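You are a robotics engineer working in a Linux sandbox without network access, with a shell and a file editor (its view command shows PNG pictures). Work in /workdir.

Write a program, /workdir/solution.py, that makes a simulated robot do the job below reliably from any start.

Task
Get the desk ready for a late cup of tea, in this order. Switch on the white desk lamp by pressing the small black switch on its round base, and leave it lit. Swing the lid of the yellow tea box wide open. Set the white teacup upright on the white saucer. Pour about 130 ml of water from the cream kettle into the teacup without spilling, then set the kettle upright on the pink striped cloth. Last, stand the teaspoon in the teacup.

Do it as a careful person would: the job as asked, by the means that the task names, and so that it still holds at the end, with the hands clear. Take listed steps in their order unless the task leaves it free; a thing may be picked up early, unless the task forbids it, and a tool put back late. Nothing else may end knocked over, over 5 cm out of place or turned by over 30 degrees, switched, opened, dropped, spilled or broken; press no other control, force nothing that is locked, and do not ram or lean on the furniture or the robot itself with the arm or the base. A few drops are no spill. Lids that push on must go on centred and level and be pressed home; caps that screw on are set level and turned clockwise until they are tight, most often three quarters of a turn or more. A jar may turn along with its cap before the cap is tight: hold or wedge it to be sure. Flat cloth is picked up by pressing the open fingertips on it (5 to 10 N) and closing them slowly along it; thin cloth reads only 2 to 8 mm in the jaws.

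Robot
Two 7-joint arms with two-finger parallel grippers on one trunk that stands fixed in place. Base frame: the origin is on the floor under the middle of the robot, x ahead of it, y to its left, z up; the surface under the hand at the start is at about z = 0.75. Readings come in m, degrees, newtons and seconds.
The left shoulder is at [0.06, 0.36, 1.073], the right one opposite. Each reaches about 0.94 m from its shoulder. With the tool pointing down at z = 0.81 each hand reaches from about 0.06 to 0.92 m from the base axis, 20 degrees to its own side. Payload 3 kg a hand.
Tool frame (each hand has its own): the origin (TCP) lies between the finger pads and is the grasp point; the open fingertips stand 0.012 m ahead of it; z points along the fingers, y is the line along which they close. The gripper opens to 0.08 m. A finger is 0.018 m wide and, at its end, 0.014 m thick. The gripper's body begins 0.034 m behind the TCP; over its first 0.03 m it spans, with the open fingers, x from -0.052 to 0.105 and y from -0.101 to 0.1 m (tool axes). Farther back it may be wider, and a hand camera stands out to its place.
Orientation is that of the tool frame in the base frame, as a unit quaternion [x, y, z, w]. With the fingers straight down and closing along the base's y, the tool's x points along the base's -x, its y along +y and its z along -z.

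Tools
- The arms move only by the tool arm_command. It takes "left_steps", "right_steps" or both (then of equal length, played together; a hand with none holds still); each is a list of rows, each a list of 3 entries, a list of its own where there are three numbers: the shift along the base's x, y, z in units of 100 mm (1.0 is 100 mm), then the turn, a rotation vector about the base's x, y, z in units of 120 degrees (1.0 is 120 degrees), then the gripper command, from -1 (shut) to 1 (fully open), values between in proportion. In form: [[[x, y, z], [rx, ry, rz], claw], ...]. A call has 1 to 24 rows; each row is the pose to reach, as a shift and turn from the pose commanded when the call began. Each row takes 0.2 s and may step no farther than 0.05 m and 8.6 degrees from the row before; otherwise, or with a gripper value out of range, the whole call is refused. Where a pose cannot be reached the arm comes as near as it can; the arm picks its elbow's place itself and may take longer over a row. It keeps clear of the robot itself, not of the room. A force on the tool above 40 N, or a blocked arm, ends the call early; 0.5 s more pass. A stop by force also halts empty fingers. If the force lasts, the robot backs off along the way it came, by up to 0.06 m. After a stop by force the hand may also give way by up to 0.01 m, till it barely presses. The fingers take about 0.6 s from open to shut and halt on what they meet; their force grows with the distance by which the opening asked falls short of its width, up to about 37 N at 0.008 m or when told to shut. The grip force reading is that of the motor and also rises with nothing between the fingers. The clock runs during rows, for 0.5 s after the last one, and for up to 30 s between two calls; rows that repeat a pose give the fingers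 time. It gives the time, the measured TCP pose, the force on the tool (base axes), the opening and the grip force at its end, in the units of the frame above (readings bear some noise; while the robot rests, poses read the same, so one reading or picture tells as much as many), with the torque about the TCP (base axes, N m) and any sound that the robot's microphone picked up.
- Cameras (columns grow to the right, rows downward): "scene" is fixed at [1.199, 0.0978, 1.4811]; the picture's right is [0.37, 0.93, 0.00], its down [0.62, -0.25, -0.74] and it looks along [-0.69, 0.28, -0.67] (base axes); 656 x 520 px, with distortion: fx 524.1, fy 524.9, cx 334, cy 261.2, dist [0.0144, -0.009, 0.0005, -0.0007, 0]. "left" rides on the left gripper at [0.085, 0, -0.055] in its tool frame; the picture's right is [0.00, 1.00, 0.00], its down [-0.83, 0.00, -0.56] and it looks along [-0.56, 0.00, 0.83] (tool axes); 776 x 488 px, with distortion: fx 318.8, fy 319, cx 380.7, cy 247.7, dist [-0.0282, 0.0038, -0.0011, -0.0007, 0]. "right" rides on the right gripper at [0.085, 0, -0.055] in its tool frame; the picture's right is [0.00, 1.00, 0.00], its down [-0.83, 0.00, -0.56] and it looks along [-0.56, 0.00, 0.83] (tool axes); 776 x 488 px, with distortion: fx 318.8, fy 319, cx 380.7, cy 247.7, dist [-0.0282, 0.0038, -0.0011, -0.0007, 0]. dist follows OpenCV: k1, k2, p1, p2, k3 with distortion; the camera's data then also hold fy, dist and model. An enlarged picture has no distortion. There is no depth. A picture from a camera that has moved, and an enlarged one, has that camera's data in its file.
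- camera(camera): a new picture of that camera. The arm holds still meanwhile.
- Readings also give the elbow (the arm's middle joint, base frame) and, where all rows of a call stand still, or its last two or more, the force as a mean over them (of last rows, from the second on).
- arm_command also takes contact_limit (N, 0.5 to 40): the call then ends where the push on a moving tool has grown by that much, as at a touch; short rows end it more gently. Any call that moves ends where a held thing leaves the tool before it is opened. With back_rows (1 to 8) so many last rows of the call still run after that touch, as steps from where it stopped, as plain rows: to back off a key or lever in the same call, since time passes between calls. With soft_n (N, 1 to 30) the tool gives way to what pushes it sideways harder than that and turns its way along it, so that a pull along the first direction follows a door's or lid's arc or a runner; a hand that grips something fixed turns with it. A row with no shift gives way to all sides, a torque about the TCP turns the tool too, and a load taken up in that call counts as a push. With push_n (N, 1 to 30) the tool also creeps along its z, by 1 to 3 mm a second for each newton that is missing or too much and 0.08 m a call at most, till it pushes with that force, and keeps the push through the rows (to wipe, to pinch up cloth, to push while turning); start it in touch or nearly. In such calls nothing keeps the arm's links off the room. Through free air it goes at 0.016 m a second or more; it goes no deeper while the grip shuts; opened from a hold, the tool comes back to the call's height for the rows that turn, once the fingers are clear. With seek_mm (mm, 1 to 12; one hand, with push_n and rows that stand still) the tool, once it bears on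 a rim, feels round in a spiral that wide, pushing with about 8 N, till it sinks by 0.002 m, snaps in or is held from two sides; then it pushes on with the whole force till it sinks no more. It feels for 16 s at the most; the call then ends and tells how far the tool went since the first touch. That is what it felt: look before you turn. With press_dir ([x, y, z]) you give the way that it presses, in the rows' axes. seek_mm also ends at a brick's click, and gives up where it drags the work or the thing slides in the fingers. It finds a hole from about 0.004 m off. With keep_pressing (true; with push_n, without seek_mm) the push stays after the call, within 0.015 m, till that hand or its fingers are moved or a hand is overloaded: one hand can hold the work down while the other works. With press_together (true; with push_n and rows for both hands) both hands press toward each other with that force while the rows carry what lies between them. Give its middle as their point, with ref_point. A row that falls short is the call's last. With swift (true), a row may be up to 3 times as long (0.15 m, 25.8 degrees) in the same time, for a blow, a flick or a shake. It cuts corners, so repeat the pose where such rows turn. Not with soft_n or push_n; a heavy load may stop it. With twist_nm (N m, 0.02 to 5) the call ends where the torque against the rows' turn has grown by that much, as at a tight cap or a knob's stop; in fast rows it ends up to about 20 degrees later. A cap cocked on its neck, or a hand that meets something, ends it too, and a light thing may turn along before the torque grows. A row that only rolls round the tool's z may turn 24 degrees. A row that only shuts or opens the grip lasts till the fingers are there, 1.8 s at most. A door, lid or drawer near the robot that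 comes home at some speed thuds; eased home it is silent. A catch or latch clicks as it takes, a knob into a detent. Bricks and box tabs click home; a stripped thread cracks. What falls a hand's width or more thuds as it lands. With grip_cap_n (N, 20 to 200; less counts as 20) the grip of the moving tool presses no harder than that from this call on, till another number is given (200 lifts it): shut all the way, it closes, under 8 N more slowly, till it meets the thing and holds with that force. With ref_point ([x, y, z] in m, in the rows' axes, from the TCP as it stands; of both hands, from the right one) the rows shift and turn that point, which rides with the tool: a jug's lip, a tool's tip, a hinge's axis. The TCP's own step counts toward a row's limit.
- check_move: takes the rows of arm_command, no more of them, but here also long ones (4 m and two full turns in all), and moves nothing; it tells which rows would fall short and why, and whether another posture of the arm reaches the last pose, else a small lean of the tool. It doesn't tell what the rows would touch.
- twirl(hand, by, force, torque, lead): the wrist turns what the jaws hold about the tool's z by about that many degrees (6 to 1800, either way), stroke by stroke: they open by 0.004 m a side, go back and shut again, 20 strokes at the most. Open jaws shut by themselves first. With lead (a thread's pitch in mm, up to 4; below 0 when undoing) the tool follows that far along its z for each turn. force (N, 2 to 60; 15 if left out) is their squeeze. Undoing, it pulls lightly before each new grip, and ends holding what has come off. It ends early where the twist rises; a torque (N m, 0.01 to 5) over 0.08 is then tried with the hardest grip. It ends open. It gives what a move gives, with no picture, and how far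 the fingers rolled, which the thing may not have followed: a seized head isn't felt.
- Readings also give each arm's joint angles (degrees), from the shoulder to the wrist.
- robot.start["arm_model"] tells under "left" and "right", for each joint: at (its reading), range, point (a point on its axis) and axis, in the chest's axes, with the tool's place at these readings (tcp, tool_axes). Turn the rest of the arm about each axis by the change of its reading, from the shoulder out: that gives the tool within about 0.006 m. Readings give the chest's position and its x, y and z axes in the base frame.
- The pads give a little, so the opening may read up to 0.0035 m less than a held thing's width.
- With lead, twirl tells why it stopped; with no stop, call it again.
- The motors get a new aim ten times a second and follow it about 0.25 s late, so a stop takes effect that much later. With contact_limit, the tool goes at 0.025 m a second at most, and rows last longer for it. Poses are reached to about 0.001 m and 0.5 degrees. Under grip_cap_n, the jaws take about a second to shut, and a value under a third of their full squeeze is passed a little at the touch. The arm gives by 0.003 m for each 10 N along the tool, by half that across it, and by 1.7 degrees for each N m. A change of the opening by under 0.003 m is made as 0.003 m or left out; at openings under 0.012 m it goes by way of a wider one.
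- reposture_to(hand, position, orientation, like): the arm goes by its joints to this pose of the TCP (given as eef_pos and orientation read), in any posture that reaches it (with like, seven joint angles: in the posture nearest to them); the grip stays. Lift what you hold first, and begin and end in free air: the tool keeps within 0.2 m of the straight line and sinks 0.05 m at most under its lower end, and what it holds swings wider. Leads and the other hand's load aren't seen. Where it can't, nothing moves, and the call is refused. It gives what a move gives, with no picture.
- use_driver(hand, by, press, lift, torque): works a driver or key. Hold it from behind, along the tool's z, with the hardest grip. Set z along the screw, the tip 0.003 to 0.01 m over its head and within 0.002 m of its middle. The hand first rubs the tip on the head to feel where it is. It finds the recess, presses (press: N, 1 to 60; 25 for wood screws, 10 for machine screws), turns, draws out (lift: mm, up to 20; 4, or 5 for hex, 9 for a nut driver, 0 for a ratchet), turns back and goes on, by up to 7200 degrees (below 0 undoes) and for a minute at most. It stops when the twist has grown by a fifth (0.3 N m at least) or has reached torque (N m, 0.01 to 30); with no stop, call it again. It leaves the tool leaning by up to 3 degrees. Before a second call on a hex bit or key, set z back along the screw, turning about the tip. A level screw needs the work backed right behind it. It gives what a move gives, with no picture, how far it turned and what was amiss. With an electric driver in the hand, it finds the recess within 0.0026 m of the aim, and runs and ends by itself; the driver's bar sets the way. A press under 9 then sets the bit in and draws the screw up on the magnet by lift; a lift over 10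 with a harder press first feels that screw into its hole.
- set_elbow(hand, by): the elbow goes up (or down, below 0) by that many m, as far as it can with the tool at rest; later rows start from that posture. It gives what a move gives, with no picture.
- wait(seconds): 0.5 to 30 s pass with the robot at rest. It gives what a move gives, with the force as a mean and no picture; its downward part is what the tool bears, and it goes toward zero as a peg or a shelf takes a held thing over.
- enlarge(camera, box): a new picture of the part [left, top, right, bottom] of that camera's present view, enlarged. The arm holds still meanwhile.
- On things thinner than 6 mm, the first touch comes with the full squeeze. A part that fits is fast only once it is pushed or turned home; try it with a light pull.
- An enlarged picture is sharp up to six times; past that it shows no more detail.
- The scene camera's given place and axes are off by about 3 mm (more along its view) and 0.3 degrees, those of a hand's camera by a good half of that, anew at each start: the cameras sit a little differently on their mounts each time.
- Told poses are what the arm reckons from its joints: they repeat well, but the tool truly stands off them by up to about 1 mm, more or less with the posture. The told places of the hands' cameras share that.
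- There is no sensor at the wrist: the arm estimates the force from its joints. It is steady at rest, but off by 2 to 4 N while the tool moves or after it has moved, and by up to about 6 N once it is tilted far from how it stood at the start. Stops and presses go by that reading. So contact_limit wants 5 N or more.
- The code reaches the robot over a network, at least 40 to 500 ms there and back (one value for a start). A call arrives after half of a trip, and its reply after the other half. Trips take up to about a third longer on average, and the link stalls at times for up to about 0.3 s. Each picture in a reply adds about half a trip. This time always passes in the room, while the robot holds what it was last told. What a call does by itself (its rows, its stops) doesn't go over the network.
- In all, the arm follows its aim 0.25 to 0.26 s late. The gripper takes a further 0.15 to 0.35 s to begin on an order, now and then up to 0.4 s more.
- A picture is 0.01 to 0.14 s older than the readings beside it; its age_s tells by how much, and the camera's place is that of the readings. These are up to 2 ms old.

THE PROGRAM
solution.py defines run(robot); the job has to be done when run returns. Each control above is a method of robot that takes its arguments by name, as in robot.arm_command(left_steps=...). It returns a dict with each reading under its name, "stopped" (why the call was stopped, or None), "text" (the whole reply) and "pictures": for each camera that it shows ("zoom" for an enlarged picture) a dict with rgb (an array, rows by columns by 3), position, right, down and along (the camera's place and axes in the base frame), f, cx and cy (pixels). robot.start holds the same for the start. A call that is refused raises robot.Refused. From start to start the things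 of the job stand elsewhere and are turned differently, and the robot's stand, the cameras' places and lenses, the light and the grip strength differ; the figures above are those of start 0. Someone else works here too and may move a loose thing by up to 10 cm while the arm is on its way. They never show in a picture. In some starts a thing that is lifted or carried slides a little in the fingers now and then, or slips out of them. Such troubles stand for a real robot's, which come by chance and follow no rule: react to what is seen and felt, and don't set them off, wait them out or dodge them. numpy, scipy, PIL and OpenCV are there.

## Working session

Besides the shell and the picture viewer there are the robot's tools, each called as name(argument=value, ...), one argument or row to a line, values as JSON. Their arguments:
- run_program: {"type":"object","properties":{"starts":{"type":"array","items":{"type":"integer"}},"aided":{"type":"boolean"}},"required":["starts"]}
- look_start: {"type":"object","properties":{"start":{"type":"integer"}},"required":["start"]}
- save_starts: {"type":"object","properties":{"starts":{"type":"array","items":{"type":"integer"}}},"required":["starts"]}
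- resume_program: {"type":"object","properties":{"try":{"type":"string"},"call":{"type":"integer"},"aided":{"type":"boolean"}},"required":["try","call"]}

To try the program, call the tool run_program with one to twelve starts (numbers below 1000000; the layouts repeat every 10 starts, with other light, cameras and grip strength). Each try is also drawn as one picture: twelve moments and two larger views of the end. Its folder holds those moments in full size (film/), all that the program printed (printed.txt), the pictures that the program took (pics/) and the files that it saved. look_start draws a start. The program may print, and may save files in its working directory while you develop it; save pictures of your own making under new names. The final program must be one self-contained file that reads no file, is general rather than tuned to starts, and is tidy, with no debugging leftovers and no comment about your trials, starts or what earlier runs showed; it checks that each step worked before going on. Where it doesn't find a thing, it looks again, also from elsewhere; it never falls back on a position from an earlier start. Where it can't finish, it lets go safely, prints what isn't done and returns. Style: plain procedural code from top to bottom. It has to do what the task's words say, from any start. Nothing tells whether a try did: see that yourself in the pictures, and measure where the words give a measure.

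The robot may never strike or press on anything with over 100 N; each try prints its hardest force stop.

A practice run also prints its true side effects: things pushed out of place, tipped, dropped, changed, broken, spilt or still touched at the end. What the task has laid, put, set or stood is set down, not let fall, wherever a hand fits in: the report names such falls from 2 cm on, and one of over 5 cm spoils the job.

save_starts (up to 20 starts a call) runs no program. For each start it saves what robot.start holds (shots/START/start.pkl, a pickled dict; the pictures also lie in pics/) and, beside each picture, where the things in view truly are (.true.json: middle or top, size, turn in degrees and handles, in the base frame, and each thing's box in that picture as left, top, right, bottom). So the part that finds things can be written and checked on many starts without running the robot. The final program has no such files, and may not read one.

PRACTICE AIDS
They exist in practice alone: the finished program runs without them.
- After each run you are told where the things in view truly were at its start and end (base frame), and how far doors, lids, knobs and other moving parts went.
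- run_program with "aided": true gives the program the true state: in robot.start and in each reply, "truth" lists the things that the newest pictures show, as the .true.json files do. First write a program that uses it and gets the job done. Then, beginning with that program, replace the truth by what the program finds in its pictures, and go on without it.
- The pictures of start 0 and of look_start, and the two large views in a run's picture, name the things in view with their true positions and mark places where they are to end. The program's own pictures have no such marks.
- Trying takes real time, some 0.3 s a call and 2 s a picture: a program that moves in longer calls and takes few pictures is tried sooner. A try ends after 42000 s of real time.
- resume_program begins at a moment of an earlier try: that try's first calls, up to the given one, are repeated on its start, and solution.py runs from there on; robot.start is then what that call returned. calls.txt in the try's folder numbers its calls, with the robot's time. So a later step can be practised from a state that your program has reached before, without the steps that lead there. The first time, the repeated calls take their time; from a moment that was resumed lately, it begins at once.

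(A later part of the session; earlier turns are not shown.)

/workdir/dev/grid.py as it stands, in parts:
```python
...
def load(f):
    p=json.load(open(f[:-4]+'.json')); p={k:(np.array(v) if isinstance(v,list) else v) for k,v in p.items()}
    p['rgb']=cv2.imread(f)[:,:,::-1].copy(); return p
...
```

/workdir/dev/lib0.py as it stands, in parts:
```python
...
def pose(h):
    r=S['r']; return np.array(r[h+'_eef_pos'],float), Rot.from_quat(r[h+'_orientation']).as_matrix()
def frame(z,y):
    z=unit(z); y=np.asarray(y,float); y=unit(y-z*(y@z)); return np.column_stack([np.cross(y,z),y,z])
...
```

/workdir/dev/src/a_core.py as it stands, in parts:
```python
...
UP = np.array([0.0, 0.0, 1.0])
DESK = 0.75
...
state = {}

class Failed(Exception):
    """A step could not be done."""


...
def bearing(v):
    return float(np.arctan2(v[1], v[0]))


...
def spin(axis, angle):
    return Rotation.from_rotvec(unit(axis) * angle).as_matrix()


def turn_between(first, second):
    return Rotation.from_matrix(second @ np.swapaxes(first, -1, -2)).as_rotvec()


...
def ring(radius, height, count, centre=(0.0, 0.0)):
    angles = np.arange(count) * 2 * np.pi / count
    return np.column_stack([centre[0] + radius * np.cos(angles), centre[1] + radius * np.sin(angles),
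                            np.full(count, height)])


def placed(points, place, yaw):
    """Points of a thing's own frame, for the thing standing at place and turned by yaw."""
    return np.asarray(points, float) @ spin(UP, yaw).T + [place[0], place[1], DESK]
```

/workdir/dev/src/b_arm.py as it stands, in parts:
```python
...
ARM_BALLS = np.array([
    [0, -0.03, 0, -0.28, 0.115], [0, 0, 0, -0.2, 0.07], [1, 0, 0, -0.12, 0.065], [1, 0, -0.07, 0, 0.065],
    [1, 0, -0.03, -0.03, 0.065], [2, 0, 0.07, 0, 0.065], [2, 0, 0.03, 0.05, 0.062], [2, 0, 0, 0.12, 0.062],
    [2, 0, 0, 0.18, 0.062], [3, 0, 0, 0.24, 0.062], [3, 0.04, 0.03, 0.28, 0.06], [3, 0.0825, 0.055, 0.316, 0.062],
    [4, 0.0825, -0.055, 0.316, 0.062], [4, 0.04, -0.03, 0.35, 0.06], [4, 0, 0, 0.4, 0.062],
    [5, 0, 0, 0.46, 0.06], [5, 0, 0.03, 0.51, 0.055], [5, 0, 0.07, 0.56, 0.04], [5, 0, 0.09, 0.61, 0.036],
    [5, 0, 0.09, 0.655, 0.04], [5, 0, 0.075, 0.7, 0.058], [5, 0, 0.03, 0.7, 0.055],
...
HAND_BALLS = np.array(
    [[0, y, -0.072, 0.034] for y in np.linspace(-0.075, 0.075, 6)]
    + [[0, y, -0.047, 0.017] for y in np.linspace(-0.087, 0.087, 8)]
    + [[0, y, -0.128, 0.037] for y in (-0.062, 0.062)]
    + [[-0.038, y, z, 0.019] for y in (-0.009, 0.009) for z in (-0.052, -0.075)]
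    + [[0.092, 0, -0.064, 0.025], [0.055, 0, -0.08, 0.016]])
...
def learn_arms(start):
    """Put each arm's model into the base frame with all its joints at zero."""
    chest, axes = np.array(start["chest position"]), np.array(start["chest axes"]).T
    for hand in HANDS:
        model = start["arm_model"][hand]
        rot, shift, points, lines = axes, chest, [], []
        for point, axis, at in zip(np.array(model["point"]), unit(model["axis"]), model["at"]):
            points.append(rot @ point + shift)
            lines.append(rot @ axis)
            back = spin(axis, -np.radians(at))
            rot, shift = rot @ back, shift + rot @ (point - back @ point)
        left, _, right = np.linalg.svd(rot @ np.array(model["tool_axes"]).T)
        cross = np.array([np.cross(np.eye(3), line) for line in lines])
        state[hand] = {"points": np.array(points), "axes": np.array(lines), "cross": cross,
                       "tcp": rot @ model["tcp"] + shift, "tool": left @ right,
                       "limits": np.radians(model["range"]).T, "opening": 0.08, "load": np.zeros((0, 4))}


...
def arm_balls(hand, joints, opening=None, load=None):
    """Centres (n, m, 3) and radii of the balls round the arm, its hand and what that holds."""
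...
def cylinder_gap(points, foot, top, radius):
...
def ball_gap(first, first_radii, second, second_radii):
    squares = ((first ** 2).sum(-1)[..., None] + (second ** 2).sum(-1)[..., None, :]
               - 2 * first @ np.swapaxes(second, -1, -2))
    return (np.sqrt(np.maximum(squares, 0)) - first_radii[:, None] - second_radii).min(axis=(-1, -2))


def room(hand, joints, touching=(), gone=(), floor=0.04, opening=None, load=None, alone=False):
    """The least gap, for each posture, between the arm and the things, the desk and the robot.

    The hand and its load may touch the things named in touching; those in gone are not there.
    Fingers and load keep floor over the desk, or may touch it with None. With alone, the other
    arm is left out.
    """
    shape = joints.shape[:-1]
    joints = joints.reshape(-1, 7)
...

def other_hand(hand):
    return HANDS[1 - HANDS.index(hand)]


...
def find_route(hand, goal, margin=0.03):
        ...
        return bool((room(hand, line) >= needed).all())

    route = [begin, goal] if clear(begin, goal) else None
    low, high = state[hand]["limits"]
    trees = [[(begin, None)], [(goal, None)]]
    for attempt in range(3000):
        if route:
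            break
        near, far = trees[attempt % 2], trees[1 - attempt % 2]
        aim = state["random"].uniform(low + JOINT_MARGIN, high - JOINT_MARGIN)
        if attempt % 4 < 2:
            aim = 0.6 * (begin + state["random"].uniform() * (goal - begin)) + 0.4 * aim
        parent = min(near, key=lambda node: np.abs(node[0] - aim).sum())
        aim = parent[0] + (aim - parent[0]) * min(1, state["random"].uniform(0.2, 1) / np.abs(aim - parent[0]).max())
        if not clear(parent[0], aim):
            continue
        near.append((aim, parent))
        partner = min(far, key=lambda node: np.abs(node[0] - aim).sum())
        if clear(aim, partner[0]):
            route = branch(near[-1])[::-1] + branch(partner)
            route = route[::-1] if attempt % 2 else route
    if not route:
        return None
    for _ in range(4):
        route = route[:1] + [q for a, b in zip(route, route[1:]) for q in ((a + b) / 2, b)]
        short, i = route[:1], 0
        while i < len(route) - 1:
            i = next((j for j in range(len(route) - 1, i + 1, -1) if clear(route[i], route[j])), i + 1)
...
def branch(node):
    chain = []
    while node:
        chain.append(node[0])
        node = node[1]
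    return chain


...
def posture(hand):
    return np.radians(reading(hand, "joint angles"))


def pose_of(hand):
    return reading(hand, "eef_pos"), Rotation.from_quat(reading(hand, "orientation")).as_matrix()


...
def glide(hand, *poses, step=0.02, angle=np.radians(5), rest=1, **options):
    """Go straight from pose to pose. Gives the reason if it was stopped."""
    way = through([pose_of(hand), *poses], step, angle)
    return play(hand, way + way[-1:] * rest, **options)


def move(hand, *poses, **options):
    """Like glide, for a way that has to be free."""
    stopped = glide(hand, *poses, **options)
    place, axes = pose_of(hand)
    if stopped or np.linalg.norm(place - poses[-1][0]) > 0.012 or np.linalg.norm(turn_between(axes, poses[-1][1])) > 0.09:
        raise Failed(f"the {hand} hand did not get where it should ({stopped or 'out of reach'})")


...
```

```bash
cd /workdir; mkdir -p dev/old; cp -r dev/src dev/truth.py dev/k0.py dev/old/; mv dev/e[0-9]*.py dev/old/
python3 - <<'E'
import re
p='/workdir/dev/src/a_core.py'; s=open(p).read()
i=s.index('def placed(')
s=s[:i]+'''# A pose is a place and a matrix of axes.

def standing(place, yaw, height=0.0):
    return np.array([place[0], place[1], DESK + height]), spin(UP, yaw)


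def yaw_of(pose):
    """Where the pose's x points, seen from above, however far it is tipped about its y."""
    return bearing(np.cross(pose[1][:, 1], UP))


def placed(points, pose):
    return np.asarray(points, float) @ pose[1].T + pose[0]


def joined(outer, inner):
    return placed(inner[0], outer), outer[1] @ inner[1]


def inverse(pose):
    return -pose[1].T @ pose[0], pose[1].T


def raised(pose, height):
    return pose[0] + height * UP, pose[1]


def backed(pose, distance):
    return pose[0] - distance * pose[1][:, 2], pose[1]


def tipped(point, place, yaw, tilt):
    """The pose of a thing that has this point of its own at place, and its x end up by tilt."""
    axes = spin(UP, yaw) @ spin([0, 1, 0], -tilt)
    return place - axes @ point, axes


def near(first, second, distance, angle):
    return np.linalg.norm(first[0] - second[0]) < distance and np.linalg.norm(turn_between(first[1], second[1])) < angle
'''
s=s.replace('''class Failed(Exception):
    """A step could not be done."""
''','''class Failed(Exception):
    """An attempt at a step did not work."""
''')
open(p,'w').write(s)

p='/workdir/dev/src/b_arm.py'; s=open(p).read()
s=s.replace('''[3, 0, 0, 0.24, 0.062], [3, 0.04, 0.03, 0.28, 0.06], [3, 0.0825, 0.055, 0.316, 0.062],
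    [4, 0.0825, -0.055, 0.316, 0.062], [4, 0.04, -0.03, 0.35, 0.06], [4, 0, 0, 0.4, 0.062],
    [5, 0, 0, 0.46, 0.06],''','''[3, 0, 0, 0.24, 0.065], [3, 0.04, 0.03, 0.28, 0.066], [3, 0.0825, 0.055, 0.316, 0.066],
    [4, 0.0825, -0.055, 0.316, 0.066], [4, 0.04, -0.03, 0.35, 0.066], [4, 0, 0, 0.4, 0.066],
    [5, 0, 0, 0.46, 0.065],''')
i=s.index('def room('); j=s.index('def other_hand(')
s=s[:i]+'''def room(hand, joints, touching=(), gone=(), floor=0.04, opening=None, load=None):
    """The least gap, for each posture, between the arm and the things, the desk and the robot.

    Fingers and load may touch the things named in touching, and the hand may come close to them;
    those in gone are not there. Hand and load keep floor over the desk; with None only the
    hand's body has to stay off it.
    """
    shape = joints.shape[:-1]
    joints = joints.reshape(-1, 7)
    if len(joints) > 600:
        own_loads = load is not None and load.ndim == 3
        return np.concatenate([
            room(hand, joints[i:i + 600], touching, gone, floor, opening, load[i:i + 600] if own_loads else load)
            for i in range(0, len(joints), 600)]).reshape(shape)
    centres, radii = arm_balls(hand, joints, opening, load)
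    wrist, fingers = len(ARM_BALLS), len(ARM_BALLS) + len(HAND_BALLS)
    height = centres[..., 2] - radii - DESK
    gap = np.minimum(height[:, 9:wrist].min(axis=1) - 0.03, height[:, wrist:fingers].min(axis=1) + 0.005)
    if floor is not None:
        gap = np.minimum(gap, height[:, wrist:].min(axis=1) - floor + 0.015)
    gap = np.minimum(gap, 0.95 - (np.abs(centres[..., 1]) + radii).max(axis=1))
    least, most = centres.min(axis=0) - radii[:, None] - 0.05, centres.max(axis=0) + radii[:, None] + 0.05
    for name, cylinders in obstacles().items():
        for foot, top, radius in () if name in gone else cylinders:
            close = np.flatnonzero(((most > np.minimum(foot, top) - radius) & (least < np.maximum(foot, top) + radius)).all(axis=1))
            close = close[(close >= 9) & ((close < fingers) | (name not in touching))]
            if len(close):
                gaps = cylinder_gap(centres[:, close], foot, top, radius) - radii[close]
                gaps = np.where((close >= wrist) & (name in touching), 3 * gaps + 0.012, gaps)
                gap = np.minimum(gap, gaps.min(axis=1))
    gap = np.minimum(gap, ball_gap(centres[:, 20:], radii[20:], centres[:, :9], radii[:9]) - 0.015)
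    gap = np.minimum(gap, ball_gap(centres[:, wrist:], radii[wrist:], centres[:, 9:18], radii[9:18]) + 0.01)
    theirs, their_radii = arm_balls(other_hand(hand), posture(other_hand(hand))[None])
    gap = np.minimum(gap, ball_gap(centres[:, 9:], radii[9:], theirs, their_radii) - 0.02)
    return gap.reshape(shape)


'''+s[j:]
s=s.replace('''        near, far = trees[attempt % 2], trees[1 - attempt % 2]''','''        tree, other_tree = trees[attempt % 2], trees[1 - attempt % 2]''').replace('parent = min(near,','parent = min(tree,').replace('near.append((aim, parent))','tree.append((aim, parent))').replace('partner = min(far,','partner = min(other_tree,').replace('branch(near[-1])','branch(tree[-1])')
s=s.replace('''    stopped = glide(hand, *poses, **options)
    place, axes = pose_of(hand)
    if stopped or np.linalg.norm(place - poses[-1][0]) > 0.012 or np.linalg.norm(turn_between(axes, poses[-1][1])) > 0.09:''','''    stopped = glide(hand, *poses, **options)
    if stopped or not near(pose_of(hand), poses[-1], 0.012, 0.09):''')
open(p,'w').write(s)
E
cat > dev/src/c_things.py <<'E'


# ---------------------------------------------------------------- the things' bulk

# Each thing has its own frame: z up from its foot, x towards the handle, the spoon's bowl, the
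# box's opening edge or the lamp's shade. Cylinders are given by their two ends and their radius.
BULK = {
    "kettle": [((0, 0, 0), (0, 0, 0.06), 0.079), ((0, 0, 0.06), (0, 0, 0.12), 0.074),
               ((0, 0, 0.12), (0, 0, 0.165), 0.069), ((0, 0, 0.165), (0, 0, 0.206), 0.064),
               ((-0.06, 0, 0.17), (-0.06, 0, 0.199), 0.022), ((-0.015, 0, 0.2), (-0.015, 0, 0.229), 0.014),
               ((0.06, 0, 0.181), (0.125, 0, 0.181), 0.013), ((0.129, 0, 0.04), (0.124, 0, 0.18), 0.014),
               ((0.07, 0, 0.04), (0.125, 0, 0.05), 0.014), ((0.053, -0.092, 0.01), (0.053, -0.092, 0.028), 0.02)],
    "cup": [((0, 0, 0), (0, 0, 0.063), 0.044), ((0.056, 0, 0.01), (0.056, 0, 0.057), 0.014)],
    "saucer": [((0, 0, 0), (0, 0, 0.021), 0.076)],
    "box": [((0, y, 0), (0, y, 0.051), 0.039) for y in (-0.022, 0.022)],
    "lid": [((-0.045, y, 0.05), (-0.045, y, 0.112), 0.022) for y in (-0.03, 0, 0.03)],
    "lamp base": [((0, 0, 0), (0, 0, 0.02), 0.087)],
    "lamp": [((0, 0, 0), (0, 0, 0.06), 0.022), ((0, 0, 0.04), (-0.047, 0, 0.28), 0.026),
             ((-0.055, 0, 0.26), (0.18, 0, 0.41), 0.026), ((0.175, 0, 0.455), (0.2, 0, 0.38), 0.04),
             ((0.203, 0, 0.385), (0.226, 0, 0.32), 0.078)],
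}
TRUNK = [(np.array([-0.05, 0, 0.6]), np.array([-0.05, 0, 1.9]), 0.06)]
# Balls that wrap a thing that is carried.
LOADS = {
    "kettle": np.array([[*p, 0.011] for p in ring(0.068, 0.01, 22)] + [[*p, 0.012] for p in ring(0.05, 0.19, 12)]
                       + [[0, 0, 0.072, 0.073], [0, 0, 0.105, 0.07], [0, 0, 0.14, 0.066], [-0.068, 0, 0.188, 0.011],
                          [-0.015, 0, 0.216, 0.013], [0.053, -0.092, 0.02, 0.02], [0.1, 0, 0.04, 0.014]]
                       + [[0.127, 0, z, 0.015] for z in (0.05, 0.08, 0.11, 0.14, 0.17)]),
    "cup": np.array([[0, 0, 0.038, 0.04], [0.054, 0, 0.038, 0.016]] + [[*p, 0.008] for p in ring(0.037, 0.056, 10)]),
    "spoon": np.array([[x, 0, 0.006, 0.005] for x in (-0.066, -0.045, 0, 0.02)] + [[x, 0, 0.008, 0.011] for x in (0.04, 0.058)]),
}

SWITCH = np.array([0.029, 0.0466, 0.025])
HINGE = np.array([-0.03, 0, 0.05])
WELL = 0.006
SPOUT = np.array([-0.079, 0, 0.196])
TOE = np.array([-0.071, 0, 0])
SPOON_TIP = np.array([0.07, 0, 0.008])


def obstacles():
    """The cylinders, in the base frame, of all that stands about and is not in a hand."""
    things = dict(state["things"])
    things["lamp base"] = things.get("lamp")
    things["lid"] = things.get("box") if state["lid open"] else None
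    cylinders = {"trunk": TRUNK}
    for name, shape in BULK.items():
        if things.get(name) is not None and name not in (state["left"]["holds"], state["right"]["holds"]):
            cylinders[name] = [(*placed([foot, top], things[name]), radius) for foot, top, radius in shape]
    return cylinders


def load_of(name, grip):
    """The thing's balls in the tool frame; grip is the tool's pose in the thing's frame."""
    return np.column_stack([placed(LOADS[name][:, :3], inverse(grip)), LOADS[name][:, 3]])


def sight_gap(eyes, points, centres, radii):
    """How far the lines from the eyes to the points pass from the nearest ball: (eyes, points)."""
    rays = points[None] - eyes[:, None]
    lengths = np.linalg.norm(rays, axis=-1, keepdims=True)
    offsets = centres[None] - eyes[:, None]
    along = (rays / lengths) @ np.swapaxes(offsets, 1, 2)
    beyond = along - np.clip(along, 0, lengths)
    squares = (offsets ** 2).sum(axis=-1)[:, None] - along ** 2 + beyond ** 2
    return (np.sqrt(np.maximum(squares, 0)) - radii).min(axis=-1)
E
sed -i 's/"opening": 0.08, "load": np.zeros((0, 4))}/"opening": 0.08, "holds": None, "load": np.zeros((0, 4))}/' dev/src/b_arm.py
python3 - <<'E'
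import numpy as np
print(0.055*np.cos(np.radians(58)),0.055*np.sin(np.radians(58)))
E
cat runs/012_start2/printed.txt | cut -c1-200
```

```text
0.02914555953282627 0.04664264528860343
goto right score 1.14 way 0 [  -6.   26.    3.  117.   58.   58. -135.] gap 0.033 lim 57
   got [-1.3  0.2  1.2 -0.1 -0.5 -0.1  0.3]
[[ 8.66025404e-01  1.22464680e-16  5.00000000e-01]
 [ 1.06057524e-16 -1.00000000e+00  6.12323400e-17]
 [ 5.00000000e-01  0.00000000e+00 -8.66025404e-01]]
goto left score 0.17 way 0 [ 39.  36.   5. 101. -52.  29. -94.] gap -0.003 lim 48
   got [-0.8  0.2  1.1 -0.2 -0.9  0.7  0.3]
at lid -0.0 box [0.65, -0.12, 0.774] -90.0 0 F [ 1.8  0.1 -2.1]
(0.031, 0.039) lid -0.0 box [0.65, -0.12, 0.774] -90.0 0 F [ 0.7 -2.4 -1.5]
(0.029, 0.039) lid -0.0 box [0.652, -0.12, 0.774] -90.0 0 F [ 1.7 -2.  -1.4]
(0.029, 0.046) lid 0.1 box [0.652, -0.12, 0.774] -90.0 0 F [ 1.2 -1.  -2.8]
(0.029, 0.052) lid 5.0 box [0.653, -0.12, 0.774] -90.0 0 F [ 2.1 -1.3 -3.4]
(0.024, 0.058) lid 13.2 box [0.655, -0.12, 0.774] -91.0 0 F [ 0.  -1.7 -3. ]
(0.015, 0.068) lid 25.9 box [0.657, -0.119, 0.774] -91.0 0 F [ 0.6 -0.9 -1.7]
(0.0, 0.083) lid 46.9 box [0.658, -0.119, 0.774] -91.0 0 F [ 0.7  0.4 -3.5]
(-0.015, 0.088) lid 60.2 box [0.659, -0.119, 0.774] -90.0 0 F [-0.9 -1.6 -1. ]
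(-0.03, 0.088) lid 78.8 box [0.659, -0.119, 0.774] -90.0 0 F [ 0.  -0.5 -2.3]
(-0.042, 0.085) lid 98.7 box [0.659, -0.119, 0.774] -90.0 0 F [ 1.4 -2.1 -1.8]
(-0.02, 0.095) lid 98.7 box [0.659, -0.119, 0.774] -90.0 0 F [ 1.8 -1.6 -2. ]
(0.03, 0.12) lid 98.7 box [0.659, -0.119, 0.774] -90.0 0 F [ 4.  -1.8 -2.7]
```

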